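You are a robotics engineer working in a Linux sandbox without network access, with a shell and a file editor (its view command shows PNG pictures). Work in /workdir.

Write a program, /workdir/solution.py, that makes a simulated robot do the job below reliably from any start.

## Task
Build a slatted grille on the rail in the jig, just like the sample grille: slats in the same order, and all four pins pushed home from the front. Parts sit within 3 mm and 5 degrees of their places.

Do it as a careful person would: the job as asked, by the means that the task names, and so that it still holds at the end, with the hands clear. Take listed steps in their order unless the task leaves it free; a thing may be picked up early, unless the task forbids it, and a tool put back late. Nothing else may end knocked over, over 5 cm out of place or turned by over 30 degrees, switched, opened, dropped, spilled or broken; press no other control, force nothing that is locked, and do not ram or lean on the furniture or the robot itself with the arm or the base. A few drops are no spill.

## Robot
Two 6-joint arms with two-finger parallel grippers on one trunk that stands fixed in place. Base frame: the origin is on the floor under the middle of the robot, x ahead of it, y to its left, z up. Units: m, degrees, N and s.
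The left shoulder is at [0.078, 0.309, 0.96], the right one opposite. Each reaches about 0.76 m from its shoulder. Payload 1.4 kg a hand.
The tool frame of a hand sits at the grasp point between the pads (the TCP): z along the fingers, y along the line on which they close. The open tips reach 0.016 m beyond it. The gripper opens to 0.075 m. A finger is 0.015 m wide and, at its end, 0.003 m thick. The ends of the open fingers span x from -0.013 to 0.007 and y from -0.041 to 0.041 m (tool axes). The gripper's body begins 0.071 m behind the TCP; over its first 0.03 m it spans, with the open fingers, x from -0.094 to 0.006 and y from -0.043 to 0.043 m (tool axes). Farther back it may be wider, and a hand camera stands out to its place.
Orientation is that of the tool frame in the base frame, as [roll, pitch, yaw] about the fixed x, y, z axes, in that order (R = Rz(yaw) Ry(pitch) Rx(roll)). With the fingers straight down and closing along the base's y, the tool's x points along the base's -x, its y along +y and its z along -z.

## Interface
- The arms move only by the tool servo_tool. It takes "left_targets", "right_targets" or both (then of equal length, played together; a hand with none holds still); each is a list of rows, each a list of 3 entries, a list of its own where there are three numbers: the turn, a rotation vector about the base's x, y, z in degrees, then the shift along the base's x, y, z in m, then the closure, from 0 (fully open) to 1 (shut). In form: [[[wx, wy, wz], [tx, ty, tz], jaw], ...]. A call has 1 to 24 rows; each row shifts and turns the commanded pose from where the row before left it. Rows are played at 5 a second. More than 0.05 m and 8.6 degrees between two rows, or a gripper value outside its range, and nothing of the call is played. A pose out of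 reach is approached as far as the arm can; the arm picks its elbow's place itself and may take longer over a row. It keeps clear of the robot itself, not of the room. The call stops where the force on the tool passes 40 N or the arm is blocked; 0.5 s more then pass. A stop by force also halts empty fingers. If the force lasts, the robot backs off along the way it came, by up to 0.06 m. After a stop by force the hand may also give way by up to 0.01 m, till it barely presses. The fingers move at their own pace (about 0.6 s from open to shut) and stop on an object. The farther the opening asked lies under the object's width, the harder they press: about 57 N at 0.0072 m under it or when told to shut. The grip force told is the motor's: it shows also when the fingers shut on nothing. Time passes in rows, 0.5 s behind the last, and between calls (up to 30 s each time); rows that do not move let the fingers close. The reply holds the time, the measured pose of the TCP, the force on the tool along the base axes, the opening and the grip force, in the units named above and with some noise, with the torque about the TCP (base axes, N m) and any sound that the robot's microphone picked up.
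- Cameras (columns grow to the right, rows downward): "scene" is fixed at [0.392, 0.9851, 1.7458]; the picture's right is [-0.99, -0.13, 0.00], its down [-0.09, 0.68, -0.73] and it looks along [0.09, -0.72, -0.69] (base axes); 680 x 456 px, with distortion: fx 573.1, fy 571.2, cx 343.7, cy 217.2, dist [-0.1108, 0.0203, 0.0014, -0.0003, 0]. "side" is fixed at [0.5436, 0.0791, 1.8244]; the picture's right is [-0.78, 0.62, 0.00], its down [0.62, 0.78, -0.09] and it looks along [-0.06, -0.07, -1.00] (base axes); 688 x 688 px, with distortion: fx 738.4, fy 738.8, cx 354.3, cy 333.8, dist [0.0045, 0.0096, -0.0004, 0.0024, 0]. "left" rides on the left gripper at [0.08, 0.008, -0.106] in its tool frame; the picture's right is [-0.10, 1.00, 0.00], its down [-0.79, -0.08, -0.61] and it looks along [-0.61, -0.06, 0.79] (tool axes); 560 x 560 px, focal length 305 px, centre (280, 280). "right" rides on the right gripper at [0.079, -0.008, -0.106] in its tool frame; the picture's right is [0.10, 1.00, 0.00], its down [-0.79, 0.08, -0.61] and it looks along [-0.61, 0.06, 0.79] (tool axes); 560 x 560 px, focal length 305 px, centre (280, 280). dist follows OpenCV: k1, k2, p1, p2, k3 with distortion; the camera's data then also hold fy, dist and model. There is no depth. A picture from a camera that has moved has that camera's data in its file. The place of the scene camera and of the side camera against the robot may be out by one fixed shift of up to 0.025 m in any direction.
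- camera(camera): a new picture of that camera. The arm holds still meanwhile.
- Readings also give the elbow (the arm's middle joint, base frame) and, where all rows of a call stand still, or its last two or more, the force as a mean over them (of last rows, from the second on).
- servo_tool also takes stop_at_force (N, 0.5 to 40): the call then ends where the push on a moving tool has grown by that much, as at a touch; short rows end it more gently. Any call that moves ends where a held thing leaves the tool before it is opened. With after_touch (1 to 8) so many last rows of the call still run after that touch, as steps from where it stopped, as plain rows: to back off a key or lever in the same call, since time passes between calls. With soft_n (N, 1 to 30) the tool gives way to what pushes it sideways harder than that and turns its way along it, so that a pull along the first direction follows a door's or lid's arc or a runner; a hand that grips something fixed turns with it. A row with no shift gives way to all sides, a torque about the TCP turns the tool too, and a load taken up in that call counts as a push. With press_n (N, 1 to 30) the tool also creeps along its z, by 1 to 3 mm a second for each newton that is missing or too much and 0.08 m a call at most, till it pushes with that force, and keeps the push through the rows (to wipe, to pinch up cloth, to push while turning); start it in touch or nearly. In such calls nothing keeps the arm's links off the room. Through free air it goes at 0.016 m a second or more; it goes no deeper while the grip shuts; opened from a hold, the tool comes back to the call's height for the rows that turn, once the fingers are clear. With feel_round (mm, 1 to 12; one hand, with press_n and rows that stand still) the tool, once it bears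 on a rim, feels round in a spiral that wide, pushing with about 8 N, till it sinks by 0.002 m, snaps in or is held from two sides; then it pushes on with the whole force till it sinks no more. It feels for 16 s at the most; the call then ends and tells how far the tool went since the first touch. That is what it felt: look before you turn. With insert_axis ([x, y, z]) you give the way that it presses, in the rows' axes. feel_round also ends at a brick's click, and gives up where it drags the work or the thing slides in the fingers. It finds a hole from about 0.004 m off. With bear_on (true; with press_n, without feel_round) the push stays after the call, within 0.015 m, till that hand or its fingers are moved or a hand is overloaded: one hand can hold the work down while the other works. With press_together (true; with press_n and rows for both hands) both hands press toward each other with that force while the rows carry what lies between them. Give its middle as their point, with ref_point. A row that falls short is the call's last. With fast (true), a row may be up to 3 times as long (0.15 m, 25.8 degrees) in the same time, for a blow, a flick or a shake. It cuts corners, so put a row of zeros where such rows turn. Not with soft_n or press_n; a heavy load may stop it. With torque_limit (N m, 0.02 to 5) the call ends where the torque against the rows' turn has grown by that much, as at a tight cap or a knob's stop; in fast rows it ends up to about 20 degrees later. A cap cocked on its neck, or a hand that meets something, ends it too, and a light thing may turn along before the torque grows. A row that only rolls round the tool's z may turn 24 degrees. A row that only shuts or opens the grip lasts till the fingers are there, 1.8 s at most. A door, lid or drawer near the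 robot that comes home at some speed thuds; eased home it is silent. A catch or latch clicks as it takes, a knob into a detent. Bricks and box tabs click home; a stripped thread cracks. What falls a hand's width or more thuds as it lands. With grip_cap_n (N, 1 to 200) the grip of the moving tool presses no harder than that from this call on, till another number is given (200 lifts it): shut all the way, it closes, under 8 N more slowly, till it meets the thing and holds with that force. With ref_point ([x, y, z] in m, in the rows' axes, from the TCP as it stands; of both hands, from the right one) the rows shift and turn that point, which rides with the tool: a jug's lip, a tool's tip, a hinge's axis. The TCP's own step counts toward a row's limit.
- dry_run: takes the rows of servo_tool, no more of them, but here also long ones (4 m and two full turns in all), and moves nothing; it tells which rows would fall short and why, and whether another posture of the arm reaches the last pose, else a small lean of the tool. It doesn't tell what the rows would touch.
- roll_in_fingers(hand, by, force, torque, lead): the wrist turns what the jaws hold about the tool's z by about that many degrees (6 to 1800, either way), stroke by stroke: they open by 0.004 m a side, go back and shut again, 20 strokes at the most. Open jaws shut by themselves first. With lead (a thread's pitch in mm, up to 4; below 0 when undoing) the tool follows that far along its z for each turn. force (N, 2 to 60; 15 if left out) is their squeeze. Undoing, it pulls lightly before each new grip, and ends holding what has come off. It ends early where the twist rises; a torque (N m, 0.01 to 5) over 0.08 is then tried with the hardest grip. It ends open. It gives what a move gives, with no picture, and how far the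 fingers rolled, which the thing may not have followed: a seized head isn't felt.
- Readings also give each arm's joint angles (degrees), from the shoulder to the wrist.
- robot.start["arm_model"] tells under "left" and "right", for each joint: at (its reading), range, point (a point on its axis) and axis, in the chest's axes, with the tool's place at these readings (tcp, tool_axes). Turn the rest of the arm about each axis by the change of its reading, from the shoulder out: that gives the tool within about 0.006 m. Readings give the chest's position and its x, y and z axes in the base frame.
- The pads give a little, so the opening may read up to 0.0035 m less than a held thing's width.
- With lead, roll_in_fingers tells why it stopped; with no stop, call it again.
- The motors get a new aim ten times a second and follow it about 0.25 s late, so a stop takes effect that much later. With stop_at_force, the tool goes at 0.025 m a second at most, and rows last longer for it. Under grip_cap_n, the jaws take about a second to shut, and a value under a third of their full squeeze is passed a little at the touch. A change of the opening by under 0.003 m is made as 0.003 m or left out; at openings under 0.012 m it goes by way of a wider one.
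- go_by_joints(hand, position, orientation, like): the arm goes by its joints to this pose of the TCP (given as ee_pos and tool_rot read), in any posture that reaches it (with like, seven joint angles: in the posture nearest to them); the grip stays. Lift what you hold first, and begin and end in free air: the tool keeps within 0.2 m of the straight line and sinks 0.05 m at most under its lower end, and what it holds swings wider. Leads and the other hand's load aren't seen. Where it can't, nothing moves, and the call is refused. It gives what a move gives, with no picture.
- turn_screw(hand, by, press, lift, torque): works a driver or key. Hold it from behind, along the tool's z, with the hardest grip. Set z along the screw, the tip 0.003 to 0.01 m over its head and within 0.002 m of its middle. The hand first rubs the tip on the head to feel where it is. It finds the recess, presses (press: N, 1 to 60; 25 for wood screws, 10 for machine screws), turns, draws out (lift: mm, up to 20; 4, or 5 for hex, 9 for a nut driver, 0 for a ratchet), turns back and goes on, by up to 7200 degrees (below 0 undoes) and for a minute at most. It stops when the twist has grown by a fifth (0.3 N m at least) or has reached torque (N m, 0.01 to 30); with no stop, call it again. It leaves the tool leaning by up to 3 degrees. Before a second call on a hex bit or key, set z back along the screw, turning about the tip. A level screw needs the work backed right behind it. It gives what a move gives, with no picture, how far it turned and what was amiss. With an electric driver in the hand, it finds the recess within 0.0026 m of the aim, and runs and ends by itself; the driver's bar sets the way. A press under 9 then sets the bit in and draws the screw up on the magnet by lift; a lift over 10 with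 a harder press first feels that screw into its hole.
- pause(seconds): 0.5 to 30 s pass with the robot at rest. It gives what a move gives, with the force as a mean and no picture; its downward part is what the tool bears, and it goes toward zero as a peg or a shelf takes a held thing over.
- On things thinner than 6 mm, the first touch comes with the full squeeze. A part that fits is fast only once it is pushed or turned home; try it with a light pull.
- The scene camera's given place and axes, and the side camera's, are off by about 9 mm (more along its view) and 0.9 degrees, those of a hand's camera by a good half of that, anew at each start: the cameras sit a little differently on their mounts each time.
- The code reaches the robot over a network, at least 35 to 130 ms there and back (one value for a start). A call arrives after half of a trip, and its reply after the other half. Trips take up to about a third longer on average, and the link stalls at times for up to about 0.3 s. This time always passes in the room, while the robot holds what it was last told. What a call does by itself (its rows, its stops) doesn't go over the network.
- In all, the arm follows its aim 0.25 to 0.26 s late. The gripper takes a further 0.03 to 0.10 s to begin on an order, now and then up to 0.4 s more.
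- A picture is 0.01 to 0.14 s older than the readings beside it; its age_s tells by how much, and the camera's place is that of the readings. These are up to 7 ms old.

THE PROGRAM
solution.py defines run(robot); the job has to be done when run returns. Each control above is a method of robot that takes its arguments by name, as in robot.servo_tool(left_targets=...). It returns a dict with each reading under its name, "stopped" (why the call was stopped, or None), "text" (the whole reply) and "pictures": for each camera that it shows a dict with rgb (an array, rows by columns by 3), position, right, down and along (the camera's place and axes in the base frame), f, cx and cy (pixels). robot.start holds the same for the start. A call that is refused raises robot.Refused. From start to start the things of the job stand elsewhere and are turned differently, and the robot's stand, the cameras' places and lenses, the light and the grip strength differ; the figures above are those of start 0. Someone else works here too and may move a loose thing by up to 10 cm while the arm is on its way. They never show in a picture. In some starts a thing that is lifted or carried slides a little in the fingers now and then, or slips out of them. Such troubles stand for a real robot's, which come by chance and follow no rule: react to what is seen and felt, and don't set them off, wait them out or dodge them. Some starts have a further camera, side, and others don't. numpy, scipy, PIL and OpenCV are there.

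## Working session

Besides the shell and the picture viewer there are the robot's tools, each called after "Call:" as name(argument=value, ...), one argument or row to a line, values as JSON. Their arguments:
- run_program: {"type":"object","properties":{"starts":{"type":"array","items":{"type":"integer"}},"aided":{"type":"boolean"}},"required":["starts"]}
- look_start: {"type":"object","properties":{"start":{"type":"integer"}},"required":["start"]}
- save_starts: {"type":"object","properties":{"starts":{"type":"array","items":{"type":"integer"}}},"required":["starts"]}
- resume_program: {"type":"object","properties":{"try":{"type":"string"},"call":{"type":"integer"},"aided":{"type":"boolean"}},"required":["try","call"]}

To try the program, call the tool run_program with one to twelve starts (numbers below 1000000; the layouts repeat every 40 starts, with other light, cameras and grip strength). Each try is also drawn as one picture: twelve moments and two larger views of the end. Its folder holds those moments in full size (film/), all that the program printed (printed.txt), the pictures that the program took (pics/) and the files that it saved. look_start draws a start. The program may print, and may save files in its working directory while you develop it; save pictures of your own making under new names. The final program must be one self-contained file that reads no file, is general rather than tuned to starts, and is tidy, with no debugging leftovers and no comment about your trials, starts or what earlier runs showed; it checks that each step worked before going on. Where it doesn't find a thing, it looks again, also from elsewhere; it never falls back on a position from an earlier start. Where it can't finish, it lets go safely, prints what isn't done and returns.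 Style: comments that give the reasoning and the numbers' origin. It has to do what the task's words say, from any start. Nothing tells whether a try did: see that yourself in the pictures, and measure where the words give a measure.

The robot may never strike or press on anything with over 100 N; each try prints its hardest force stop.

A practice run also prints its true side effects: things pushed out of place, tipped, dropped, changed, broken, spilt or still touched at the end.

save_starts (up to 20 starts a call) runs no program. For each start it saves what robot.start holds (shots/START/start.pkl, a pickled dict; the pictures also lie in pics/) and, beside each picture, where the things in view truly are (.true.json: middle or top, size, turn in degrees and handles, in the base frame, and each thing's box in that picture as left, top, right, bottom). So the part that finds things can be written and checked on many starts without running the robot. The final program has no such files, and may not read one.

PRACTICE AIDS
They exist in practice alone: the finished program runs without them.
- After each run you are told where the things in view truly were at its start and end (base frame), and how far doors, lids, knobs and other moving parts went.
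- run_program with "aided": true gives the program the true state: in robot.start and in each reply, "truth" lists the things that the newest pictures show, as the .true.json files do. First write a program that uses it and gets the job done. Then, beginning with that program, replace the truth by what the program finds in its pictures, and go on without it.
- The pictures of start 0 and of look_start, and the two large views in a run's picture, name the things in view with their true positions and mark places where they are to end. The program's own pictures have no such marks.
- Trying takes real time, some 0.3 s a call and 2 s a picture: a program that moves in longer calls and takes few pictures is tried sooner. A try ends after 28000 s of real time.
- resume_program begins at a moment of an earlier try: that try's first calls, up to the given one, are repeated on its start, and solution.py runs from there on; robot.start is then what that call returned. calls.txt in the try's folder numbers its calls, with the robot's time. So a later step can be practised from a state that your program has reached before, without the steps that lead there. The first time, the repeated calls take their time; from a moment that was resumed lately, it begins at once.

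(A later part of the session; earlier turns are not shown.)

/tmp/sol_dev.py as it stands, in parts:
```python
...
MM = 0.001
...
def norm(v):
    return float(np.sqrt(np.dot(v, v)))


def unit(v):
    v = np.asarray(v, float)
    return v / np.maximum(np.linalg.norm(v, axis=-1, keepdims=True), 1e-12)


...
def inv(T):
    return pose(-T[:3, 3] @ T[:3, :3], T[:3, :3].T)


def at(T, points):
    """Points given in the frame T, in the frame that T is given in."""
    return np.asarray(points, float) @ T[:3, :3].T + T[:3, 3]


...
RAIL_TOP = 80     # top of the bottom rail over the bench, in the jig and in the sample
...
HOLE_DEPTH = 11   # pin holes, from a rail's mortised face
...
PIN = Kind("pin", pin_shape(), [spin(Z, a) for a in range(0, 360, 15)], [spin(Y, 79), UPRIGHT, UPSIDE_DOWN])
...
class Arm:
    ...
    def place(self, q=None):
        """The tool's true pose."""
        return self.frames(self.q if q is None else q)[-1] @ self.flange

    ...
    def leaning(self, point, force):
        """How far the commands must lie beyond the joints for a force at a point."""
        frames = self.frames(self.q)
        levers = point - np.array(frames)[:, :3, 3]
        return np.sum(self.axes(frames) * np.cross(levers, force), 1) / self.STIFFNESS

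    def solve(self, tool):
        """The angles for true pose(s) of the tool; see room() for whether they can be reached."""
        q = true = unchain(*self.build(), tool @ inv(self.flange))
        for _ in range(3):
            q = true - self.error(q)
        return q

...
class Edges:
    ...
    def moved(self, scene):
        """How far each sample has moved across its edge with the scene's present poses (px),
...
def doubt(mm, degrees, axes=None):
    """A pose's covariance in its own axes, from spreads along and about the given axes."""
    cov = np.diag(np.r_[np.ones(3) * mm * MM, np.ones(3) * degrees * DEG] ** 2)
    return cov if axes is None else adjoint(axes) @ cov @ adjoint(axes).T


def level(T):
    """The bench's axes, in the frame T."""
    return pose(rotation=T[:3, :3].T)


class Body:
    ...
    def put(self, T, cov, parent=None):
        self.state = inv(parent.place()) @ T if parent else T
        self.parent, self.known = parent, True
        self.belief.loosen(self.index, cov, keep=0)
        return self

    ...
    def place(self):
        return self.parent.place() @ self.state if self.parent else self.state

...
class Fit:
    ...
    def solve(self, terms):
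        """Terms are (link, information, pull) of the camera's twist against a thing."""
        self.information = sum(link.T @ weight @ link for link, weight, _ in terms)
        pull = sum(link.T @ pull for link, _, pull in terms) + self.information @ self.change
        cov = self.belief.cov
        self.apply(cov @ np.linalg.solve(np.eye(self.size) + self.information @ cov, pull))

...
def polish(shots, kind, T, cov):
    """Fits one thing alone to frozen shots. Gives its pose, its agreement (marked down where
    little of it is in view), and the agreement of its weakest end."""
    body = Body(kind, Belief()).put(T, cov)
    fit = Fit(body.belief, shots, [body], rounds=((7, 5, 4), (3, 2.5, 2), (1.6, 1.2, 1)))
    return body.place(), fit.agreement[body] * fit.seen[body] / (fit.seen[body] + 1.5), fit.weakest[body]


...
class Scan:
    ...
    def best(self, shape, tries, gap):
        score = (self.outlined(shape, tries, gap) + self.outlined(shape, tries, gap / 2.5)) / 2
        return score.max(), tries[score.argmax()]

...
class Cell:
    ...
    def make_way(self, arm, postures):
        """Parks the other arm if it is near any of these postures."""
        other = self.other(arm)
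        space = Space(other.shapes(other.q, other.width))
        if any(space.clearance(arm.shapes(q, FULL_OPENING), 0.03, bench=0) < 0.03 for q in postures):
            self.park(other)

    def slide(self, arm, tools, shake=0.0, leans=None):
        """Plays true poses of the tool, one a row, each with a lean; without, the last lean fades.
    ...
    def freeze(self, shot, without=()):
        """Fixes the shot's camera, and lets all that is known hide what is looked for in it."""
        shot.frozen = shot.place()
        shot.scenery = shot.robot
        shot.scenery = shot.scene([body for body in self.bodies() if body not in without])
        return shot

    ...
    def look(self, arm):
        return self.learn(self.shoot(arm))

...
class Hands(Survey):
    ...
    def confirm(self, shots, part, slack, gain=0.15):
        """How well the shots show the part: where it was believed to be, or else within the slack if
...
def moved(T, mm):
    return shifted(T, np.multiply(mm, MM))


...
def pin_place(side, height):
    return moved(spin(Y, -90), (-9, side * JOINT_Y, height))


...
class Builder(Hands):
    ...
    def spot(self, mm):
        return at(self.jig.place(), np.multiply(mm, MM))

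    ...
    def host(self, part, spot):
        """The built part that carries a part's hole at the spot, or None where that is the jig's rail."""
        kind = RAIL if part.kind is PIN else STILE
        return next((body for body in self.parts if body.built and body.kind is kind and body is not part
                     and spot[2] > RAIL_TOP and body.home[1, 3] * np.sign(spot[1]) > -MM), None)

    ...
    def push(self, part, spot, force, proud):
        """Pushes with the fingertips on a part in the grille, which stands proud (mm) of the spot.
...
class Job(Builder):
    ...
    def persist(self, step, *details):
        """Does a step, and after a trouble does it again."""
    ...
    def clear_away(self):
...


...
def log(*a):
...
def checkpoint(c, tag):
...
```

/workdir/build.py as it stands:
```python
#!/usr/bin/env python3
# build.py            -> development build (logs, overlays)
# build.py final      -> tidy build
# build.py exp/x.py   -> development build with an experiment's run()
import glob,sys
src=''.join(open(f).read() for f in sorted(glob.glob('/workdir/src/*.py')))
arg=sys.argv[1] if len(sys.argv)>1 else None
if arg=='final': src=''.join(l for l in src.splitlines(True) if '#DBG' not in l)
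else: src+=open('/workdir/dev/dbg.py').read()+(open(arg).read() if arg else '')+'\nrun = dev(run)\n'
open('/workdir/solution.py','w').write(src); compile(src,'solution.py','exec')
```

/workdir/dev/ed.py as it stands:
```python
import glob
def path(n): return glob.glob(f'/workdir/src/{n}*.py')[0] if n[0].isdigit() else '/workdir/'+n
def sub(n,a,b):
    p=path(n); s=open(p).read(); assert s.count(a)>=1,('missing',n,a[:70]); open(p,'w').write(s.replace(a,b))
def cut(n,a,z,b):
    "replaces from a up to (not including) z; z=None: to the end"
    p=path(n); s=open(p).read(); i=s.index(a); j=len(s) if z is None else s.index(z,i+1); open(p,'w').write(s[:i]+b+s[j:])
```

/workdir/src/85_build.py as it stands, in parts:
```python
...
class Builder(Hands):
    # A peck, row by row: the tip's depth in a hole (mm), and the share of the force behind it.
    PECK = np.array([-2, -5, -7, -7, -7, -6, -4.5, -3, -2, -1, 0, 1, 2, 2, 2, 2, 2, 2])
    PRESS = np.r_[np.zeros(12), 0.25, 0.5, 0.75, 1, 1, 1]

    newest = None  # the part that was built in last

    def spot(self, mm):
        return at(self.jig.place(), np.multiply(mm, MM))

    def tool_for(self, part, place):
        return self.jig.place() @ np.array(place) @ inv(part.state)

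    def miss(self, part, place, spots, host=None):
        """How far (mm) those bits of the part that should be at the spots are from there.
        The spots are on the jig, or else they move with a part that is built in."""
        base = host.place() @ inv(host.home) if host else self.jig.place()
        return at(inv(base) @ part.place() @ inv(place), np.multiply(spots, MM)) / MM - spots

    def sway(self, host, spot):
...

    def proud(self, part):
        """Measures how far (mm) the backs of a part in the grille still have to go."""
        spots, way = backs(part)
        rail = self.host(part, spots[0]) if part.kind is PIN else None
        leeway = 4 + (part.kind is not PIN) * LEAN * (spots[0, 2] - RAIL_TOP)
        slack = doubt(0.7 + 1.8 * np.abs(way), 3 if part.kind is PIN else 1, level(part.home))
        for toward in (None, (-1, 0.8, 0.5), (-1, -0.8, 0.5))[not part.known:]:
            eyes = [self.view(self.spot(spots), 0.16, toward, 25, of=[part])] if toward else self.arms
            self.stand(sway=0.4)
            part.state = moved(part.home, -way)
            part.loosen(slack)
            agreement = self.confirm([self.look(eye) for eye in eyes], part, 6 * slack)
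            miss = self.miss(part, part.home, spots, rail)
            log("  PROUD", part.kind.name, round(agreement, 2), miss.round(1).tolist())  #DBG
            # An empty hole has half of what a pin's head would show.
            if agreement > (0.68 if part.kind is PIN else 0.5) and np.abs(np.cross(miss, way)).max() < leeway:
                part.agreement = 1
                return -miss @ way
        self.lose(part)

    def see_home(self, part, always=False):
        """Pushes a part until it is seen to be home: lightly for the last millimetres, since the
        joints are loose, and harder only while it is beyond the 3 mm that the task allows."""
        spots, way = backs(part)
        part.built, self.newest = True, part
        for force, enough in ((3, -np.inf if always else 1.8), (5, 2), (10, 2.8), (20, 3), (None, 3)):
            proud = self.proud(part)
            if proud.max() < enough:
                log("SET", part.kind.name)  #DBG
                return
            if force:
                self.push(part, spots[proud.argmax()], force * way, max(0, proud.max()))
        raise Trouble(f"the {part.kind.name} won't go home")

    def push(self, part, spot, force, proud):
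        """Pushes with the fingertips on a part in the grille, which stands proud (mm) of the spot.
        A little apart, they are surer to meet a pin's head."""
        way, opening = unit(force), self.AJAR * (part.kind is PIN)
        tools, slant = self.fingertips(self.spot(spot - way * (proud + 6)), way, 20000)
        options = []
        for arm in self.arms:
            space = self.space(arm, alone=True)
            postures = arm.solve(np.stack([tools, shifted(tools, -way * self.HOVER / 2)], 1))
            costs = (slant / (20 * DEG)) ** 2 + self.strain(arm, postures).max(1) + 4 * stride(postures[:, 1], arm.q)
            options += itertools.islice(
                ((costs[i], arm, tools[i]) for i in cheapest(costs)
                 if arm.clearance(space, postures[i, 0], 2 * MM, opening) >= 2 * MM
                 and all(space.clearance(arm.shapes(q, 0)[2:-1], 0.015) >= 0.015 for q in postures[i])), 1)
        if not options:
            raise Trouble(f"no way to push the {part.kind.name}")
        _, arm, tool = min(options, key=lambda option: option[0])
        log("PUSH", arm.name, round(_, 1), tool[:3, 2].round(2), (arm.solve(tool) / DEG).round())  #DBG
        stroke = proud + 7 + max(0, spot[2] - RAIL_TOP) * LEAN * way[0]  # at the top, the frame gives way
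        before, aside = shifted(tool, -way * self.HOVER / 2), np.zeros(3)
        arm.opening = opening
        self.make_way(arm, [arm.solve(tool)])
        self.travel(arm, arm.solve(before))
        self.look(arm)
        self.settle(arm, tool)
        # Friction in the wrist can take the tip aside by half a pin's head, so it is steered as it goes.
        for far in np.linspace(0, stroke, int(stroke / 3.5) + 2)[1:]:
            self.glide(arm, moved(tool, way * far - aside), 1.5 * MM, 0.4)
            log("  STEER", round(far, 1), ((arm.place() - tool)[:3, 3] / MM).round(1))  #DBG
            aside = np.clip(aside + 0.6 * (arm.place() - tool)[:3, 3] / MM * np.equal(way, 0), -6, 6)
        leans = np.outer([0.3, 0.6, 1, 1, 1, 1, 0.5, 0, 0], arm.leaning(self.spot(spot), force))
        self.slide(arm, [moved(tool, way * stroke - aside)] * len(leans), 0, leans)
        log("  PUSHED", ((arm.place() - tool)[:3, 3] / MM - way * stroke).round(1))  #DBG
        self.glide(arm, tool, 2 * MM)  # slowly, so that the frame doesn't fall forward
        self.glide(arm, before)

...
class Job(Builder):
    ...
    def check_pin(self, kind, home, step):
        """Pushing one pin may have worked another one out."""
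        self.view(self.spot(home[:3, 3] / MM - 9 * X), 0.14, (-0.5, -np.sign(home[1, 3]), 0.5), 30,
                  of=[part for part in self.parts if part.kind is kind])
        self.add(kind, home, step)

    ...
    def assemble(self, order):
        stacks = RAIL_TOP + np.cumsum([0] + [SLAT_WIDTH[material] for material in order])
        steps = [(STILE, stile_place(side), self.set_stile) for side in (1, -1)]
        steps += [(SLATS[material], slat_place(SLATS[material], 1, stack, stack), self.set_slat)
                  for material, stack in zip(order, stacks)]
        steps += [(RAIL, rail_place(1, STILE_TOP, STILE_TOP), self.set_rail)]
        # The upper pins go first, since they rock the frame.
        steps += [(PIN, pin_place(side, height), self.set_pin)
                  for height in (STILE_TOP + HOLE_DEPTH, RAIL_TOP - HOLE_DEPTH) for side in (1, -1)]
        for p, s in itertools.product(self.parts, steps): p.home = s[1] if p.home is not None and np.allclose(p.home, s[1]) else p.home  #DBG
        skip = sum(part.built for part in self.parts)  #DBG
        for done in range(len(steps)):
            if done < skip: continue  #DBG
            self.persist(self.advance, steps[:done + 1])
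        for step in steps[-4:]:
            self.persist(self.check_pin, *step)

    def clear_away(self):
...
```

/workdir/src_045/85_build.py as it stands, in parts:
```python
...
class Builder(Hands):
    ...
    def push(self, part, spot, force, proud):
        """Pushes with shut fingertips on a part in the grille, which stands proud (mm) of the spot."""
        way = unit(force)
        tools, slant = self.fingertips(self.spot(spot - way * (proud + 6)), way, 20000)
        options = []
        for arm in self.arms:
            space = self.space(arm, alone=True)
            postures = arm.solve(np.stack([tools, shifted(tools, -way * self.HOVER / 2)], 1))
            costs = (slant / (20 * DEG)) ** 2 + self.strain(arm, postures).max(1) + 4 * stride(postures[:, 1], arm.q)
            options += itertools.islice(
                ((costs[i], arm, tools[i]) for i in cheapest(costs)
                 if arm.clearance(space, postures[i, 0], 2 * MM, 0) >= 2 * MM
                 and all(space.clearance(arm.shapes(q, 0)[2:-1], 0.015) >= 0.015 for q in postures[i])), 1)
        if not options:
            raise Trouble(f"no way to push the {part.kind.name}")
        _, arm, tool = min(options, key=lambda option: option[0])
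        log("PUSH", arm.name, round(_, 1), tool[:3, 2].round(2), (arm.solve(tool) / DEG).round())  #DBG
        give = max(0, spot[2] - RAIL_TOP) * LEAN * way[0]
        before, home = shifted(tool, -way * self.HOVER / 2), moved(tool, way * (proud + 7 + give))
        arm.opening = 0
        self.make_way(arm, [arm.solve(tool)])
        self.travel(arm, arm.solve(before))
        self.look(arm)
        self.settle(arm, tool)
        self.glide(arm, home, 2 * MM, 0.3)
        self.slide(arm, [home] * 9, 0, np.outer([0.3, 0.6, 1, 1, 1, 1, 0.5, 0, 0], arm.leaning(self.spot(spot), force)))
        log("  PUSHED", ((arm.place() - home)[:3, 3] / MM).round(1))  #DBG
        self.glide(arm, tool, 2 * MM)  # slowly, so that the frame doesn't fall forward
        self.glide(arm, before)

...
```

```bash
cd /workdir && rm /tmp/046_start*.pkl; cat > /tmp/e.py <<'E'
from ed import *
sub('85','''        """Pushes with the fingertips on a part in the grille, which stands proud (mm) of the spot.
        A little apart, they are surer to meet a pin's head."""
        way, opening = unit(force), self.AJAR * (part.kind is PIN)
''','''        """Pushes with shut fingertips on a part in the grille, which stands proud (mm) of the spot."""
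        way = unit(force)
''')
sub('85','2 * MM, opening) >= 2 * MM','2 * MM, 0) >= 2 * MM')
sub('85','        arm.opening = opening\n','        arm.opening = 0\n')
sub('85','''        leans = np.outer([0.3, 0.6, 1, 1, 1, 1, 0.5, 0, 0], arm.leaning(self.spot(spot), force))
        self.slide(arm, [moved(tool, way * stroke - aside)] * len(leans), 0, leans)
''','''        # A pin's tip may catch on the mortise's back wall, 4 mm short of home. Stirring its head frees it.
        rows, stir = np.arange(32), min(1.5, 0.4 * norm(force)) * (part.kind is PIN)
        forces = force + stir * (np.outer(np.cos(0.7 * rows), Z) + np.outer(np.sin(0.7 * rows), Y))
        leans = [share * arm.leaning(self.spot(spot), each)
                 for share, each in zip(np.interp(rows, (0, 8, 27, 30), (0.3, 1, 1, 0)), forces)]
        self.slide(arm, [moved(tool, way * stroke - aside)] * len(rows), 0.3, np.array(leans))
''')
sub('85','(5, 2), (10, 2.8), (20, 3), (None, 3))','(5, 2), (8, 2.5), (12, 3), (None, 3))')
sub('85','''            agreement = self.confirm([self.look(eye) for eye in eyes], part, 6 * slack)
            miss =''','''            shots = [self.look(eye) for eye in eyes]
            agreement = self.confirm(shots, part, 6 * slack)
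            if part.kind is PIN:
                agreement = self.gauge(shots, part, rail)
            miss =''')
sub('85','''    def proud(self, part):
''','''    def gauge(self, shots, pin, rail):
        """Finds how deep a pin is in its hole, and gives the agreement. A single fit may take the
        back of the head for its front, and so a pin that stands out for one that is home."""
        home = self.base(rail) @ pin.home
        shots, slack = [self.freeze(shot, without=[pin]) for shot in shots], doubt((1, 0.7, 0.7), 2, level(home))
        starts = [moved(home, -mm * X) for mm in (0, 2, 4, 6, 9)] + [pin.place()]
        T, agreement, _ = max((polish(shots, PIN, T, slack) for T in starts),
                              key=lambda fit: fit[1] * (fit[0][0, 3] < home[0, 3] + 2 * MM))
        log("  gauge", round(float((pin.place() - home)[0, 3] / MM), 1), round(float((T - home)[0, 3] / MM), 1))  #DBG
        pin.put(T, slack, self.jig)
        return agreement

    def proud(self, part):
''')
sub('85','''    def miss(self, part, place, spots, host=None):
        """How far (mm) those bits of the part that should be at the spots are from there.
        The spots are on the jig, or else they move with a part that is built in."""
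        base = host.place() @ inv(host.home) if host else self.jig.place()
        return at(inv(base) @ part.place() @ inv(place), np.multiply(spots, MM)) / MM - spots
''','''    def base(self, host):
        """The jig's frame, or else that frame as it moves with a part that is built in."""
        return host.place() @ inv(host.home) if host else self.jig.place()

    def miss(self, part, place, spots, host=None):
        """How far (mm) those bits of the part that should be at the spots are from there."""
        return at(inv(self.base(host)) @ part.place() @ inv(place), np.multiply(spots, MM)) / MM - spots
''')
sub('85','''    newest = None  # the part that was built in last
''','''    newest = None  # the part that was built in last
    pushes = 0
''')
sub('85','''        arm.opening = 0
        self.make_way(arm, [arm.solve(tool)])''','''        arm.opening, self.pushes = 0, self.pushes + 1
        self.make_way(arm, [arm.solve(tool)])''')
sub('85','''        for step in steps[-4:]:
            self.persist(self.check_pin, *step)
''','''        # Pushing one pin may work another one out, so they are checked till none needs a push.
        for _ in range(4):
            pushes = self.pushes
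            for step in steps[-4:]:
                self.persist(self.check_pin, *step)
            if self.pushes == pushes:
                break
''')
sub('85','''        """Pushing one pin may have worked another one out."""
''','''        """Looks from the side, where a gap under the pin's head shows best."""
''')
E
PYTHONPATH=dev:/tmp:. python3 /tmp/e.py; cat > exp/push.py <<'E'

def main(robot):
    c = Job(robot)
    c.persist(c.find_fixtures); c.persist(c.read_sample); c.persist(c.find_parts)
    checkpoint(c, 'survey')
    c.TRIES = 2
    steps = [(PIN, pin_place(side, RAIL_TOP - HOLE_DEPTH), c.set_pin) for side in (1, -1)]
    # the pins that the truth lists
    for p in sorted([p for p in c.parts if p.kind is PIN], key=lambda p: p.place()[1, 3])[:2]: p.hemmed = 5
    for step in steps:
        try: c.persist(c.add, *step)
        except Trouble as t: log('GAVE UP', t)
    for step in steps:
        try: c.persist(c.check_pin, *step)
        except Trouble as t: log('GAVE UP', t)
    c.clear_away()
run = main
E
./build.py exp/push.py
```

```text
(no output)
```

Call:
run_program(
  starts=[322,358,4,303],
  aided=true,
)

```text
start 322: the program ran to its end; ended at 649 s after 321 calls; force stops 1, the hardest at 40 N; side effects: none; picture: runs/047_start322/film.png
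truly, at the start (base frame, m): grille stile middle [0.251, -0.079, 0.749], turned 10.0 degrees; grille stile middle [0.363, -0.015, 0.749], turned 6.0 degrees; white slat middle [0.255, -0.3, 0.754], turned -90.0 degrees; beech slat middle [0.255, 0.24, 0.758], turned -90.0 degrees; walnut slat middle [0.407, -0.3, 0.754], turned -90.0 degrees; beech slat middle [0.293, 0.24, 0.758], turned -90.0 degrees; white slat middle [0.293, -0.3, 0.754], turned -90.0 degrees; beech slat middle [0.331, 0.24, 0.758], turned -90.0 degrees; white slat middle [0.331, -0.3, 0.754], turned -90.0 degrees; beech slat middle [0.369, 0.24, 0.758], turned -90.0 degrees; walnut slat middle [0.445, -0.3, 0.754], turned -90.0 degrees; beech slat middle [0.407, 0.24, 0.758], turned -90.0 degrees; white slat middle [0.369, -0.3, 0.754], turned -90.0 degrees; top grille rail middle [0.629, -0.283, 0.756], turned -58.0 degrees; walnut pin middle [0.52, 0.307, 0.757], turned -90.0 degrees; walnut pin middle [0.52, 0.262, 0.757], turned -90.0 degrees
truly, at the end (base frame, m): grille stile middle [0.251, -0.079, 0.749], turned 10.0 degrees; grille stile middle [0.363, -0.015, 0.749], turned 6.0 degrees; white slat middle [0.255, -0.3, 0.754], turned -90.0 degrees; beech slat middle [0.255, 0.24, 0.758], turned -90.0 degrees; walnut slat middle [0.407, -0.3, 0.754], turned -90.0 degrees; beech slat middle [0.293, 0.24, 0.758], turned -90.0 degrees; white slat middle [0.293, -0.3, 0.754], turned -90.0 degrees; beech slat middle [0.331, 0.24, 0.758], turned -90.0 degrees; white slat middle [0.331, -0.3, 0.754], turned -90.0 degrees; beech slat middle [0.369, 0.24, 0.758], turned -90.0 degrees; walnut slat middle [0.445, -0.3, 0.754], turned -90.0 degrees; beech slat middle [0.407, 0.24, 0.758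], turned -90.0 degrees; white slat middle [0.369, -0.3, 0.754], turned -90.0 degrees; top grille rail middle [0.629, -0.283, 0.756], turned -58.0 degrees; walnut pin middle [0.437, 0.06, 0.809], turned -126.0 degrees; walnut pin middle [0.398, -0.202, 0.745], turned 93.0 degrees

start 358: the program ran to its end; ended at 507 s after 245 calls; force stops 0; side effects: none; picture: runs/047_start358/film.png
truly, at the start (base frame, m): grille stile middle [0.39, -0.032, 0.749], turned -2.0 degrees; grille stile middle [0.491, 0.004, 0.749], turned 10.0 degrees; white slat middle [0.405, -0.25, 0.754], turned -90.0 degrees; beech slat middle [0.405, 0.29, 0.758], turned -90.0 degrees; walnut slat middle [0.557, -0.25, 0.754], turned -90.0 degrees; beech slat middle [0.443, 0.29, 0.758], turned -90.0 degrees; white slat middle [0.443, -0.25, 0.754], turned -90.0 degrees; beech slat middle [0.481, 0.29, 0.758], turned -90.0 degrees; white slat middle [0.481, -0.25, 0.754], turned -90.0 degrees; beech slat middle [0.519, 0.29, 0.758], turned -90.0 degrees; walnut slat middle [0.595, -0.25, 0.754], turned -90.0 degrees; beech slat middle [0.557, 0.29, 0.758], turned -90.0 degrees; white slat middle [0.519, -0.25, 0.754], turned -90.0 degrees; top grille rail middle [0.745, -0.138, 0.756], turned 132.0 degrees; walnut pin middle [0.67, 0.358, 0.757], turned -90.0 degrees; walnut pin middle [0.67, 0.313, 0.757], turned -90.0 degrees
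truly, at the end (base frame, m): grille stile middle [0.39, -0.032, 0.749], turned -2.0 degrees; grille stile middle [0.491, 0.004, 0.749], turned 10.0 degrees; white slat middle [0.405, -0.25, 0.754], turned -90.0 degrees; beech slat middle [0.405, 0.29, 0.758], turned -90.0 degrees; walnut slat middle [0.557, -0.25, 0.754], turned -90.0 degrees; beech slat middle [0.443, 0.29, 0.758], turned -90.0 degrees; white slat middle [0.443, -0.25, 0.754], turned -90.0 degrees; beech slat middle [0.481, 0.29, 0.758], turned -90.0 degrees; white slat middle [0.481, -0.25, 0.754], turned -90.0 degrees; beech slat middle [0.519, 0.29, 0.758], turned -90.0 degrees; walnut slat middle [0.595, -0.25, 0.754], turned -90.0 degrees; beech slat middle [0.557, 0.29, 0.758], turned -90.0 degrees; white slat middle [0.519, -0.25, 0.754], turned -90.0 degrees; top grille rail middle [0.745, -0.138, 0.756], turned 132.0 degrees; walnut pin middle [0.588, 0.11, 0.809], turned -86.0 degrees; walnut pin middle [0.591, -0.069, 0.809], turned 90.0 degrees

start 4: the program ran to its end; ended at 668 s after 312 calls; force stops 0; side effects: none; picture: runs/047_start4/film.png
truly, at the start (base frame, m): grille stile middle [0.257, -0.018, 0.749], turned -12.0 degrees; grille stile middle [0.353, -0.043, 0.749], turned 16.0 degrees; white slat middle [0.255, -0.25, 0.754], turned -90.0 degrees; beech slat middle [0.255, 0.29, 0.758], turned -90.0 degrees; walnut slat middle [0.407, -0.25, 0.754], turned -90.0 degrees; beech slat middle [0.293, 0.29, 0.758], turned -90.0 degrees; white slat middle [0.293, -0.25, 0.754], turned -90.0 degrees; beech slat middle [0.331, 0.29, 0.758], turned -90.0 degrees; white slat middle [0.331, -0.25, 0.754], turned -90.0 degrees; beech slat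 middle [0.369, 0.29, 0.758], turned -90.0 degrees; walnut slat middle [0.445, -0.25, 0.754], turned -90.0 degrees; beech slat middle [0.407, 0.29, 0.758], turned -90.0 degrees; white slat middle [0.369, -0.25, 0.754], turned -90.0 degrees; top grille rail middle [0.551, -0.23, 0.756], turned -81.0 degrees; walnut pin middle [0.52, 0.358, 0.757], turned -90.0 degrees; walnut pin middle [0.52, 0.313, 0.757], turned -90.0 degrees
truly, at the end (base frame, m): grille stile middle [0.257, -0.018, 0.749], turned -12.0 degrees; grille stile middle [0.353, -0.043, 0.749], turned 16.0 degrees; white slat middle [0.255, -0.25, 0.754], turned -90.0 degrees; beech slat middle [0.255, 0.29, 0.758], turned -90.0 degrees; walnut slat middle [0.407, -0.25, 0.754], turned -90.0 degrees; beech slat middle [0.293, 0.29, 0.758], turned -90.0 degrees; white slat middle [0.293, -0.25, 0.754], turned -90.0 degrees; beech slat middle [0.331, 0.29, 0.758], turned -90.0 degrees; white slat middle [0.331, -0.25, 0.754], turned -90.0 degrees; beech slat middle [0.369, 0.29, 0.758], turned -90.0 degrees; walnut slat middle [0.445, -0.25, 0.754], turned -90.0 degrees; beech slat middle [0.407, 0.29, 0.758], turned -90.0 degrees; white slat middle [0.369, -0.25, 0.754], turned -90.0 degrees; top grille rail middle [0.551, -0.23, 0.756], turned -81.0 degrees; walnut pin middle [0.439, -0.068, 0.809], turned 77.0 degrees; walnut pin middle [0.437, 0.109, 0.809], turned 123.0 degrees

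start 303: the program ran to its end; ended at 1792 s after 764 calls; force stops 0; side effects: none; picture: runs/047_start303/film.png
truly, at the start (base frame, m): grille stile middle [0.253, 0.03, 0.749], turned 5.0 degrees; grille stile middle [0.357, 0.001, 0.749], turned -7.0 degrees; white slat middle [0.255, -0.25, 0.754], turned -90.0 degrees; beech slat middle [0.255, 0.29, 0.758], turned -90.0 degrees; walnut slat middle [0.407, -0.25, 0.754], turned -90.0 degrees; beech slat middle [0.293, 0.29, 0.758], turned -90.0 degrees; white slat middle [0.293, -0.25, 0.754], turned -90.0 degrees; beech slat middle [0.331, 0.29, 0.758], turned -90.0 degrees; white slat middle [0.331, -0.25, 0.754], turned -90.0 degrees; beech slat middle [0.369, 0.29, 0.758], turned -90.0 degrees; walnut slat middle [0.445, -0.25, 0.754], turned -90.0 degrees; beech slat middle [0.407, 0.29, 0.758], turned -90.0 degrees; white slat middle [0.369, -0.25, 0.754], turned -90.0 degrees; top grille rail middle [0.542, -0.244, 0.756], turned 95.0 degrees; walnut pin middle [0.52, 0.358, 0.757], turned -90.0 degrees; walnut pin middle [0.52, 0.313, 0.757], turned -90.0 degrees
truly, at the end (base frame, m): grille stile middle [0.253, 0.03, 0.749], turned 5.0 degrees; grille stile middle [0.304, 0.083, 0.749], turned -7.0 degrees; white slat middle [0.255, -0.25, 0.754], turned -90.0 degrees; beech slat middle [0.255, 0.29, 0.758], turned -90.0 degrees; walnut slat middle [0.407, -0.25, 0.754], turned -90.0 degrees; beech slat middle [0.293, 0.29, 0.758], turned -90.0 degrees; white slat middle [0.293, -0.25, 0.754], turned -90.0 degrees; beech slat middle [0.331, 0.29, 0.758], turned -90.0 degrees; white slat middle [0.331, -0.25, 0.754], turned -90.0 degrees; beech slat middle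 [0.369, 0.29, 0.758], turned -90.0 degrees; walnut slat middle [0.445, -0.25, 0.754], turned -90.0 degrees; beech slat middle [0.407, 0.29, 0.758], turned -90.0 degrees; white slat middle [0.369, -0.25, 0.754], turned -90.0 degrees; top grille rail middle [0.542, -0.244, 0.756], turned 95.0 degrees; walnut pin middle [0.21, -0.084, 0.745], turned 103.0 degrees; walnut pin middle [0.416, 0.116, 0.793], turned 171.0 degrees
```

```bash
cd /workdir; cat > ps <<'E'
#!/bin/sh
# pin summary of a try
grep -E "PUSH|STEER|PROUD|SET|TROUBLE|GAVE|RUB|gauge" runs/$1/out.txt | cut -c1-90 | sed 's/\(RUB [0-9]* \[[^]]*\]\).*/\1/' | awk '{printf "%s%s", $0, (/STEER|RUB|gauge/ ? " |" : "\n")}' | sed 's/\[[0-9]*\] *STEER [0-9.]*//g; s/\[[0-9]*\] *RUB/R/g; s/\[[0-9]*\] *gauge/g/g; s/  */ /g' | cut -c1-260
E
chmod +x ps; for s in 322 358; do echo == $s; ./ps 047_start$s; done
```

```text
== 322
R 0 [-0.2 -3. -0. ] |R 1 [5.3 0.1 2.7] |R 2 [11.2 -0.8 -0.6] |g -1.3 -5.2 |[99] PROUD pin 0.81 [[-5.2, -0.3, -1.3]]
[99] PUSH left 3.9 [ 0.87 -0.12 -0.49] [-44. -65. 129. -29. 31. -42.]
 [2.8 1.3 0.6] | [5.8 1.3 0.3] | [6.6 1.6 0.1] | [ 7. 1.5 -0.1] |[109] PUSHED [ 3.3 -6.6 5.2]
g -0.4 -6.3 |[113] PROUD pin 0.76 [[-6.3, 0.1, -1.1]]
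[113] PUSH left 3.3 [ 0.85 -0.1 -0.51] [-43. -66. 129. -26. 31. -54.]
 [ 2.3 -1.4 1.2] | [ 5.5 -0.3 0.8] | [ 6.2 -0.6 0.7] | [ 6.9 -1.6 0.8] |[123] PUSHED [ 3.3 -4.1 6.8]
g -1.3 -6.0 |[127] PROUD pin 0.76 [[-6.0, -0.7, -1.2]]
[127] PUSH left 3.1 [ 0.87 -0.04 -0.5 ] [-45. -65. 129. -26. 35. -66.]
 [ 2.7 1.3 -0.4] | [ 4.8 0.8 -0.3] | [ 5.6 1. -0.1] | [ 6.1 0.9 -0.5] |[136] PUSHED [12.2 -7.7 17.3]
g -3.1 -3.1 |[140] PROUD pin 0.88 [[-3.0, -0.8, -1.6]]
[140] PUSH left 3.4 [ 0.89 0.11 -0.45] [-48. -62. 126. -23. 47. -85.]
 [ 2. -1. 1.5] | [ 6.1 -0.9 2.8] | [ 7. -0.8 2.6] |[150] PUSHED [-3.3 -1.2 2.2]
g -1.6 -0.3 |[154] PROUD pin 0.89 [[-0.3, -0.0, -1.6]]
[154] SET pin
R 0 [5.5 0.7 1. ] |R 1 [12.9 -0.5 -0.2] |g -1.0 -4.4 |[211] PROUD pin 0.64 [[-4.4, -0.4, -1.9]]
g -0.3 -7.8 |[213] PROUD pin 0.78 [[-7.8, 1.0, -0.7]]
[213] PUSH left 5.3 [ 0.86 -0.2 -0.46] [-59. -48. 99. -15. 39. -85.]
 [ 2.3 -0.5 1.5] | [4.1 0.5 0.5] | [ 6.9 -0.3 0.4] | [ 8.3 -0. 0.4] | [8.7 0.1 0.3] |[223] PUSHED [-4.2 0.2 1.4]
g -3.2 -3.3 |[227] PROUD pin 0.85 [[-3.3, -3.3, -1.0]]
[227] PUSH left 3.4 [ 0.88 -0.18 -0.44] [-59. -47. 97. -14. 41. -77.]
 [ 3.1 -0.6 0.9] | [5.7 0.6 1.1] | [6. 0.6 0.8] |[236] PUSHED [-4.4 -0.1 1.7]
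g -3.1 -3.2 |[240] PROUD pin 0.79 [[-3.2, -2.2, -1.1]]
[240] PUSH left 3.5 [ 0.88 -0.24 -0.41] [-58. -46. 101. -23. 38. -74.]
 [ 1.8 -0.3 0.4] | [4.6 0. 1.3] | [ 5.3 -0.5 0.8] |[249] PUSHED [-3.9 -0.5 1.7]
g -2.8 -2.8 |[253] PROUD pin 0.77 [[-2.5, -3.3, -0.9]]
[253] SET pin
g -3.8 -4.2 |[256] PROUD pin 0.8 [[-4.1, -2.0, -1.0]]
[256] PUSH left 6.1 [ 0.85 0.37 -0.37] [-56. -47. 94. 19. 65. -13.]
 [ 2.8 -1.1 1.8] | [4.6 0.3 1.1] | [ 5.5 1.4 -2.1] | [ 6.1 2.4 -3.3] |[266] PUSHED [ 1.7 -8.8 1.7]
g -3.0 -2.9 |[270] PROUD pin 0.78 [[-2.9, -0.1, -0.6]]
[270] PUSH left 4.0 [ 0.92 0.21 -0.34] [-56. -50. 109. -13. 61. 13.]
 [1.7 0.8 1.8] | [5.1 0.4 1.4] | [ 6. -1.6 0.8] |[278] PUSHED [ 2. -8. -2.]
g -2.5 -2.8 |[282] PROUD pin 0.82 [[-2.7, 3.1, -1.5]]
[282] PUSH left 3.0 [ 0.9 0.19 -0.38] [-56. -52. 108. -8. 58. 13.]
 [ 1.7 -2. 2.3] | [ 5.1 -1.3 3.5] | [ 5.9 -0.6 1.7] |[290] PUSHED [-0. -6.6 7.3]
g -2.3 -2.4 |[294] PROUD pin 0.7 [[-2.4, 1.0, -0.9]]
[294] SET pin
g -0.5 -0.0 |[297] PROUD pin 0.48 [[0.0, 0.1, -3.2]]
g -2.5 -3.1 |[299] PROUD pin 0.49 [[-3.1, 0.1, -0.3]]
g -1.0 -2.8 |[301] PROUD pin 0.32 [[-2.8, 0.5, -0.2]]
[301] TROUBLE the pin is not where it was add>see_home>proud>lose
[317] TROUBLE the pin is not where it was fetch>take_up>pick>lose
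[317] GAVE UP the pin is not where it was
== 358
R 0 [ 0.9 -1.6 1.7] |R 1 [6. 0. 4.1] |R 2 [ 8.9 -0.9 -1.2] |g -6.6 -6.1 |[118] PROUD pin 0.78 [[-6.1, -0.2, -1.0]]
[118] PUSH left 2.9 [ 0.87 -0.12 -0.49] [-23. -52. 106. -24. 13. -33.]
 [ 2.8 -0.5 2.6] | [ 6.2 -0.2 3.3] | [6.6 0. 2.2] | [ 7.1 -0.3 2.1] |[129] PUSHED [14. -6.2 18.7]
g -1.8 -6.5 |[133] PROUD pin 0.67 [[-6.5, 0.2, -0.5]]
g -4.3 -3.9 |[135] PROUD pin 0.72 [[-3.9, 1.2, -1.3]]
[135] PUSH left 3.5 [ 0.92 0.01 -0.39] [-31. -47. 102. -30. 29. 22.]
 [ 1.9 -0.9 -0.1] | [4.4 1.7 0.3] | [8.6 0.7 1.4] | [ 9. 0.8 -3. ] |[146] PUSHED [10.1 -3.2 18.8]
g -0.4 -0.3 |[150] PROUD pin 0.87 [[-0.3, -0.3, 0.0]]
[150] SET pin
R 0 [5.9 1.1 2.4] |R 1 [14. -0. -1.5] |g -1.6 -1.7 |[208] PROUD pin 0.75 [[-1.7, -0.7, -0.3]]
[208] PUSH left 3.5 [ 0.92 -0.02 -0.38] [-44. -35. 79. -15. 38. -75.]
 [ 2.4 -0.4 1.5] | [4.5 0.4 0.9] | [ 6.8 -0.3 0.2] |[217] PUSHED [ 3.8 -1.8 5.7]
g -2.8 -1.6 |[221] PROUD pin 0.82 [[-1.6, 0.3, -0.1]]
[221] SET pin
g -1.5 -1.4 |[224] PROUD pin 0.87 [[-1.4, 1.2, -1.1]]
[224] SET pin
g -2.3 -1.9 |[227] PROUD pin 0.81 [[-1.9, 1.1, -1.0]]
[227] PUSH left 3.6 [ 0.96 -0.11 -0.26] [-42. -32. 87. -38. 34. -88.]
 [ 1.2 -1.5 0.3] | [ 4.9 -0.3 1.7] | [8.1 0.7 0.6] |[236] PUSHED [-1. -1.9 1.2]
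g 0.4 0.4 |[240] PROUD pin 0.92 [[0.4, 0.1, 0.1]]
[240] SET pin
```

```bash
cd /workdir && ./ps 047_start303 | cut -c1-200 | head -48; grep -n -i "stop" runs/047_start322/out.txt | cut -c1-200; ./lg 047_start322 150 | tail -12
```

```text
R 0 [ 6.4 -0.8 5. ] |R 1 [-0.6 -0.5 -3.8] |R 2 [ 5.5 -1.1 2. ] |R 3 [13.1 -0.8 0.2] |g -4.1 -4.1 |[87] PROUD pin 0.83 [[-4.1, -0.3, -0.8]]
[87] PUSH left 4.2 [ 0.79 0.05 -0.61] [-40. -70. 124. -7. 33. -30.]
 [2.9 0. 1. ] | [ 5.1 -0.7 0. ] | [ 5.3 -0.2 -1.7] | [ 6.7 2.1 -3.6] |[97] PUSHED [ 4.4 -5.3 8.5]
g -7.9 -7.9 |[101] PROUD pin 0.84 [[-7.8, -0.1, -1.9]]
[101] PUSH left 3.9 [ 0.82 -0. -0.57] [-40. -71. 130. -17. 32. -35.]
 [ 2.3 -1.1 0.3] | [ 5.5 -0.2 -0.5] | [ 5.9 0.2 -0.5] | [ 6.3 0.3 -0.6] | [ 9. -1.7 1.6] |[112] PUSHED [ 5.5 -3.3 8. ]
g -0.7 -4.0 |[116] PROUD pin 0.71 [[-4.0, 0.0, -0.1]]
[116] PUSH left 3.7 [ 0.83 -0.06 -0.56] [-39. -70. 130. -20. 28. -21.]
 [ 0.9 -1.5 -1.2] | [ 3.4 0.3 -1.2] | [7.7 0.7 1.2] | [9.1 0.9 0.5] |[125] PUSHED [1.2 0.6 2.2]
g -5.3 -5.3 |[129] PROUD pin 0.85 [[-5.2, -1.3, 1.2]]
[129] PUSH left 3.6 [ 0.83 -0.03 -0.56] [-39. -71. 131. -20. 30. -34.]
 [ 2.2 0.7 -0.5] | [ 5.2 0.6 -0.7] | [8.5 0.1 0.8] | [11.1 0.8 0.6] |[138] PUSHED [10.6 -4.1 14.6]
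g 1.0 1.4 |[142] PROUD pin 0.81 [[1.6, 3.0, 0.7]]
[142] SET pin
R 0 [ 0. -1.6 2.8] |R 1 [4.6 0.8 0.1] |R 2 [12.9 0.6 -0.2] |g -5.2 -5.1 |[182] PROUD pin 0.87 [[-5.0, -2.0, -2.7]]
[182] PUSH left 4.0 [ 0.89 -0.17 -0.42] [-56. -51. 112. -28. 40. -88.]
 [ 2.8 -1.2 3.5] | [ 5.5 -0.1 0.6] | [ 6.2 -0.5 0.1] | [ 6.4 -0.5 -0. ] |[192] PUSHED [ 6.9 -1.5 10.3]
g -2.9 -3.5 |[196] PROUD pin 0.83 [[-3.5, 0.3, -1.6]]
[196] PUSH left 3.3 [ 0.88 -0.21 -0.43] [-54. -51. 113. -29. 37. -90.]
 [1.9 0.4 0.1] | [ 5. -0.3 0.3] | [ 9.4 -3.1 4.3] |[205] PUSHED [ 6.7 -1.3 11.5]
g -3.2 -3.4 |[209] PROUD pin 0.76 [[-3.4, -2.0, -1.2]]
[209] PUSH left 3.3 [ 0.88 -0.19 -0.43] [-55. -52. 110. -25. 38. -72.]
 [2.5 0.1 1.6] | [ 5.1 -0.1 0.8] | [ 5.9 -0.2 0.5] |[217] PUSHED [ 4.6 -2. 10.5]
g -2.5 -2.7 |[221] PROUD pin 0.8 [[-2.6, -1.1, -2.4]]
[221] SET pin
g -1.1 -1.1 |[224] PROUD pin 0.65 [[-1.1, 0.0, -2.0]]
g -4.1 -5.5 |[226] PROUD pin 0.61 [[-5.4, 1.3, -1.0]]
g -4.0 -4.2 |[228] PROUD pin 0.47 [[-4.2, -0.0, -0.9]]
[228] TROUBLE the pin is not where it was add>see_home>proud>lose
R 0 [-0.7 -0.7 -2.6] |R 1 [ 6.2 -1.1 4.1] |R 2 [12.7 -1.2 -0.3] |g -1.0 -4.1 |[397] PROUD pin 0.66 [[-4.1, -0.3, -0.1]]
g -4.6 -5.8 |[399] PROUD pin 0.81 [[-5.8, 1.2, -0.8]]
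[399] PUSH left 4.8 [ 0.9 -0.02 -0.43] [-46. -62. 131. -35. 40. 13.]
 [2.2 0.4 0.6] | [ 4.8 -1.2 0.8] | [7.5 0.1 0.1] | [10.5 1.4 -0.2] |[410] PUSHED [ 6.9 -9.3 10.7]
g -0.5 -0.7 |[414] PROUD pin 0.87 [[-0.6, 1.1, -0.6]]
[414] SET pin
g -1.0 0.0 |[545] PROUD pin 0.0 [[0.0, 0.0, -0.0]]
g -5.3 -5.2 |[547] PROUD pin 0.75 [[-5.2, 0.5, -0.5]]
[547] PUSH left 5.8 [ 0.9 -0.02 -0.44] [-59. -51. 101. -7. 49. -71.]
 [ 2.6 0.2 -0.4] | [4.8 0.3 0.6] | [ 6.8 -1.6 -0.3] | [10. 1.1 -1.9] |[556] PUSHED [ 2. -3.6 5.6]
g 2.0 -6.0 |[560] PROUD pin 0.4 [[-6.0, -0.0, 0.2]]
g -4.1 -4.5 |[562] PROUD pin 0.87 [[-4.4, 1.5, -2.2]]
[562] PUSH left 3.9 [ 0.9 -0.04 -0.42] [-63. -44. 89. -2. 52. 11.]
 [ 2. -0.3 0.1] | [ 4.1 -1.5 0.2] | [ 6.9 -1.5 0.3] | [ 7.2 -1.5 -0.9] |[572] PUSHED [ 0.2 -11.5 4.4]
g -3.5 -3.9 |[576] PROUD pin 0.89 [[-3.9, 1.0, -1.4]]
[576] PUSH left 3.5 [ 0.89 -0.07 -0.45] [-63. -43. 89. -1. 50. 23.]
 [ 2.4 -1. 1.4] | [ 4.5 -1.4 0.6] | [ 6.4 0.4 -0.5] | [ 6.8 -1.7 -1.3] |[586] PUSHED [-2.3 -2.3 -1.6]
g -4.7 -5.1 |[590] PROUD pin 0.93 [[-5.1, 0.5, -1.7]]
[590] PUSH left 3.7 [ 0.9 -0.15 -0.4 ] [-62. -45. 96. -14. 47. 19.]
513:[287]  mv l 3 t=556 err [-1.3 -2.5  4.9] J [-40 -80  16  13  30 -26] F [0.6, -1.6, -1.7] w 0.0 0.0 stopped in row 3 (left hand): the force on the tool passed its limit at 40 N (the readings are fr
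515:[288]  mv l 7 t=558 err [-3.8 -2.6  5.2] J [ -73 -102   27   88   44  -31] F [-4.1, 3.2, 0.1] w 0.1 0.3  ['stops so far: 1, the hardest at 40 N']
517:[289]  mv l 24 t=563 err [-12.2  -1.    2.1] J [-183  -64   57  236  185   33] F [-7.3, -6.9, -0.1] w 0.3 1.2  ['stops so far: 1, the hardest at 40 N']
518:[290]  mv l 8 t=565 err [ 0.1 -8.9 12. ] J [-103  -88  -73  -34  156    7] F [-3.4, -2.1, 3.8] w 0.0 0.1  ['stops so far: 1, the hardest at 40 N']
520:[291]  mv l 6 t=567 err [ 1.8  0.8 -0.1] J [ 16  42 -20 -67  55  19] F [2.1, -2.6, -2.0] w 0.0 0.0  ['stops so far: 1, the hardest at 40 N']
521:[292]  mv l 2 t=568 err [ 1.9  0.9 -2.3] J [  35   44   14 -109  -29   45] F [1.3, 2.1, 0.2] w 0.0 0.1  ['stops so far: 1, the hardest at 40 N']
530:[295]  mv l 13 t=574 err [0.9 2.1 0.5] J [ 16 -24  35 -22  14 -47] F [-0.7, 3.3, 0.1] w 6.0 0.1  ['stops so far: 1, the hardest at 40 N']
537:[298]  mv l 7 t=578 err [-1.3  1.3 -5.4] J [-12  52  31 -32  14  34] F [1.2, -2.0, -1.9] w 6.0 0.1  ['stops so far: 1, the hardest at 40 N']
543:[300]  mv r 5 t=580 err [-0.5  0.  -0.4] J [ -5   4  17 -26  24 -28] F [3.3, 0.2, -1.7] w 5.1 0.1  ['stops so far: 1, the hardest at 40 N']
551:[302]  mv l 24 t=587 err [ 1.2 -1.7  5.9] J [ -4 -38 -19 -28  -3  40] F [0.3, -0.2, 1.6] w 6.0 0.0  ['stops so far: 1, the hardest at 40 N']
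552:[303]  mv l 2 t=588 err [-0.  -0.8  3.4] J [ -1 -37  15 -32 -19   7] F [-4.1, 6.0, 1.5] w 6.0 0.0  ['stops so far: 1, the hardest at 40 N']
554:[304]  mv l 24 t=594 err [ 0.  -0.9 -0.7] J [-18  15  -6 -19  27  17] F [0.9, -0.6, -0.8] w 6.0 0.0  ['stops so far: 1, the hardest at 40 N']
555:[305]  mv l 19 t=598 err [ 0.6 -0.1  0.1] J [ -4 -11  12 -29  23  21] F [-1.5, 0.7, 0.1] w 6.0 0.0  ['stops so far: 1, the hardest at 40 N']
558:[307]  mv r 24 t=604 err [ 0.3 -0.5  1.7] J [-12 -30   2  13  11 -11] F [-0.5, 0.3, -0.9] w 5.1 0.1  ['stops so far: 1, the hardest at 40 N']
563:[309]  mv r 24 t=612 err [-0.2  0.8 -2.7] J [ 11   8  45 -13   2  26] F [0.4, -0.1, -0.8] w 5.1 0.2  ['stops so far: 1, the hardest at 40 N']
564:[310]  mv l 24 t=618 err [0.1 1.3 2. ] J [ 25 -33   8  34 -31 -53] F [-0.1, -0.9, -0.5] w 27.9 0.0  ['stops so far: 1, the hardest at 40 N']
565:[311]  mv l 15 t=621 err [ 0.6 -0.1  2.9] J [  4 -40  18 -13   9 -33] F [0.2, -0.3, 0.8] w 27.9 0.1  ['stops so far: 1, the hardest at 40 N']
567:[313]  mv l 14 t=625 err [ 0.2 -1.8  0.4] J [-12  23 -44   2  24 -18] F [0.3, -1.7, 0.6] w 27.9 0.5  ['stops so far: 1, the hardest at 40 N']
569:[314]  mv l 9 t=628 err [ 0.7 -2.   0.5] J [-13  15 -13 -50  37   8] F [1.9, -1.8, 0.1] w 27.9 0.1  ['stops so far: 1, the hardest at 40 N']
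571:[315]  mv l 1 t=629 err [ 3.6 -3.7  4.5] J [-12   8 -63 -50  98  17] F [0.8, -2.0, 0.3] w 0.0 42.7  ['stops so far: 1, the hardest at 40 N']
572:[316]  mv l 1 t=630 err [ 2.6 -2.6  3.8] J [-18  11 -66  -9 106  -2] F [0.1, -1.3, -0.3] w 27.9 0.0  ['stops so far: 1, the hardest at 40 N']
573:[317]  mv l 7 t=632 err [ 0.2  1.2 -6.9] J [-15 119 -68  30  79 -10] F [1.9, -1.8, -1.7] w 27.9 0.0  ['stops so far: 1, the hardest at 40 N']
577:[318]  mv l 24 t=638 err [ 0.3 -2.4 -4.2] J [-28  61   5 -61  23  10] F [-4.5, 2.0, -1.1] w 27.9 0.0  ['stops so far: 1, the hardest at 40 N']
578:[319]  mv l 24 t=644 err [ 1.8 -1.1 -1.8] J [-23  36   8 -44  19  13] F [6.6, -0.1, 2.8] w 27.9 0.1  ['stops so far: 1, the hardest at 40 N']
579:[320]  mv l 17 t=648 err [ 2.3 -0.7  0.1] J [-42  15   2 -47  23 -18] F [0.8, -0.6, 0.6] w 27.9 0.1  ['stops so far: 1, the hardest at 40 N']
580:[321]  mv r 3 t=649 err [-0.1  0.7 -1.6] J [ 15   0  31 -11  -4  20] F [-0.3, 0.2, -0.2] w 5.1 0.0  ['stops so far: 1, the hardest at 40 N']
[297]   PROUD pin 0.48 [[0.0, 0.1, -3.2]]
[299]   confirm pin 0.49 0.53 [-4.2  6.6  5.7  5.9 -7.7 -7.1]
[299]   gauge -2.5 -3.1
[299]   PROUD pin 0.49 [[-3.1, 0.1, -0.3]]
[301]   confirm pin 0.35 0.48 [  0.3   2.9 -12.    5.    8.4  -4.4]
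[301]   gauge -1.0 -2.8
[301]   PROUD pin 0.32 [[-2.8, 0.5, -0.2]]
[301] TROUBLE the pin is not where it was add>see_home>proud>lose
[308] PICK pin left 7.9 [-12.6   4.1  13.5 134.9 -36.2  86. ] [-62. -34.  64.  29.  11.  51.]
[317] TROUBLE the pin is not where it was fetch>take_up>pick>lose
[317] GAVE UP the pin is not where it was
[321] real 523 cpu 92 MB 415 began 17:08
```

```bash
cd /workdir && cat > /tmp/e.py <<'E'
from ed import *
cut('85','''        # A pin's tip may catch on the mortise's back wall''','''        log("  PUSHED"''','''        # A pin's tip may catch on the mortise's back wall, 4 mm short of home; so the push comes twice.
        shares = [0.3, 0.6, 1, 1, 0.3, 0, 0.5, 1, 1, 1, 0.5, 0, 0]
        self.slide(arm, [moved(tool, way * stroke - aside)] * len(shares), 0.2,
                   np.outer(shares, arm.leaning(self.spot(spot), force)))
''')
E
PYTHONPATH=dev:/tmp:. python3 /tmp/e.py; ./build.py; cp -r src src_048; rm -rf runs/046*/pics runs/047*/pics; df -h /workdir | tail -1
```

```text
/dev/vda        252G  7.5G   74G  10% /
```

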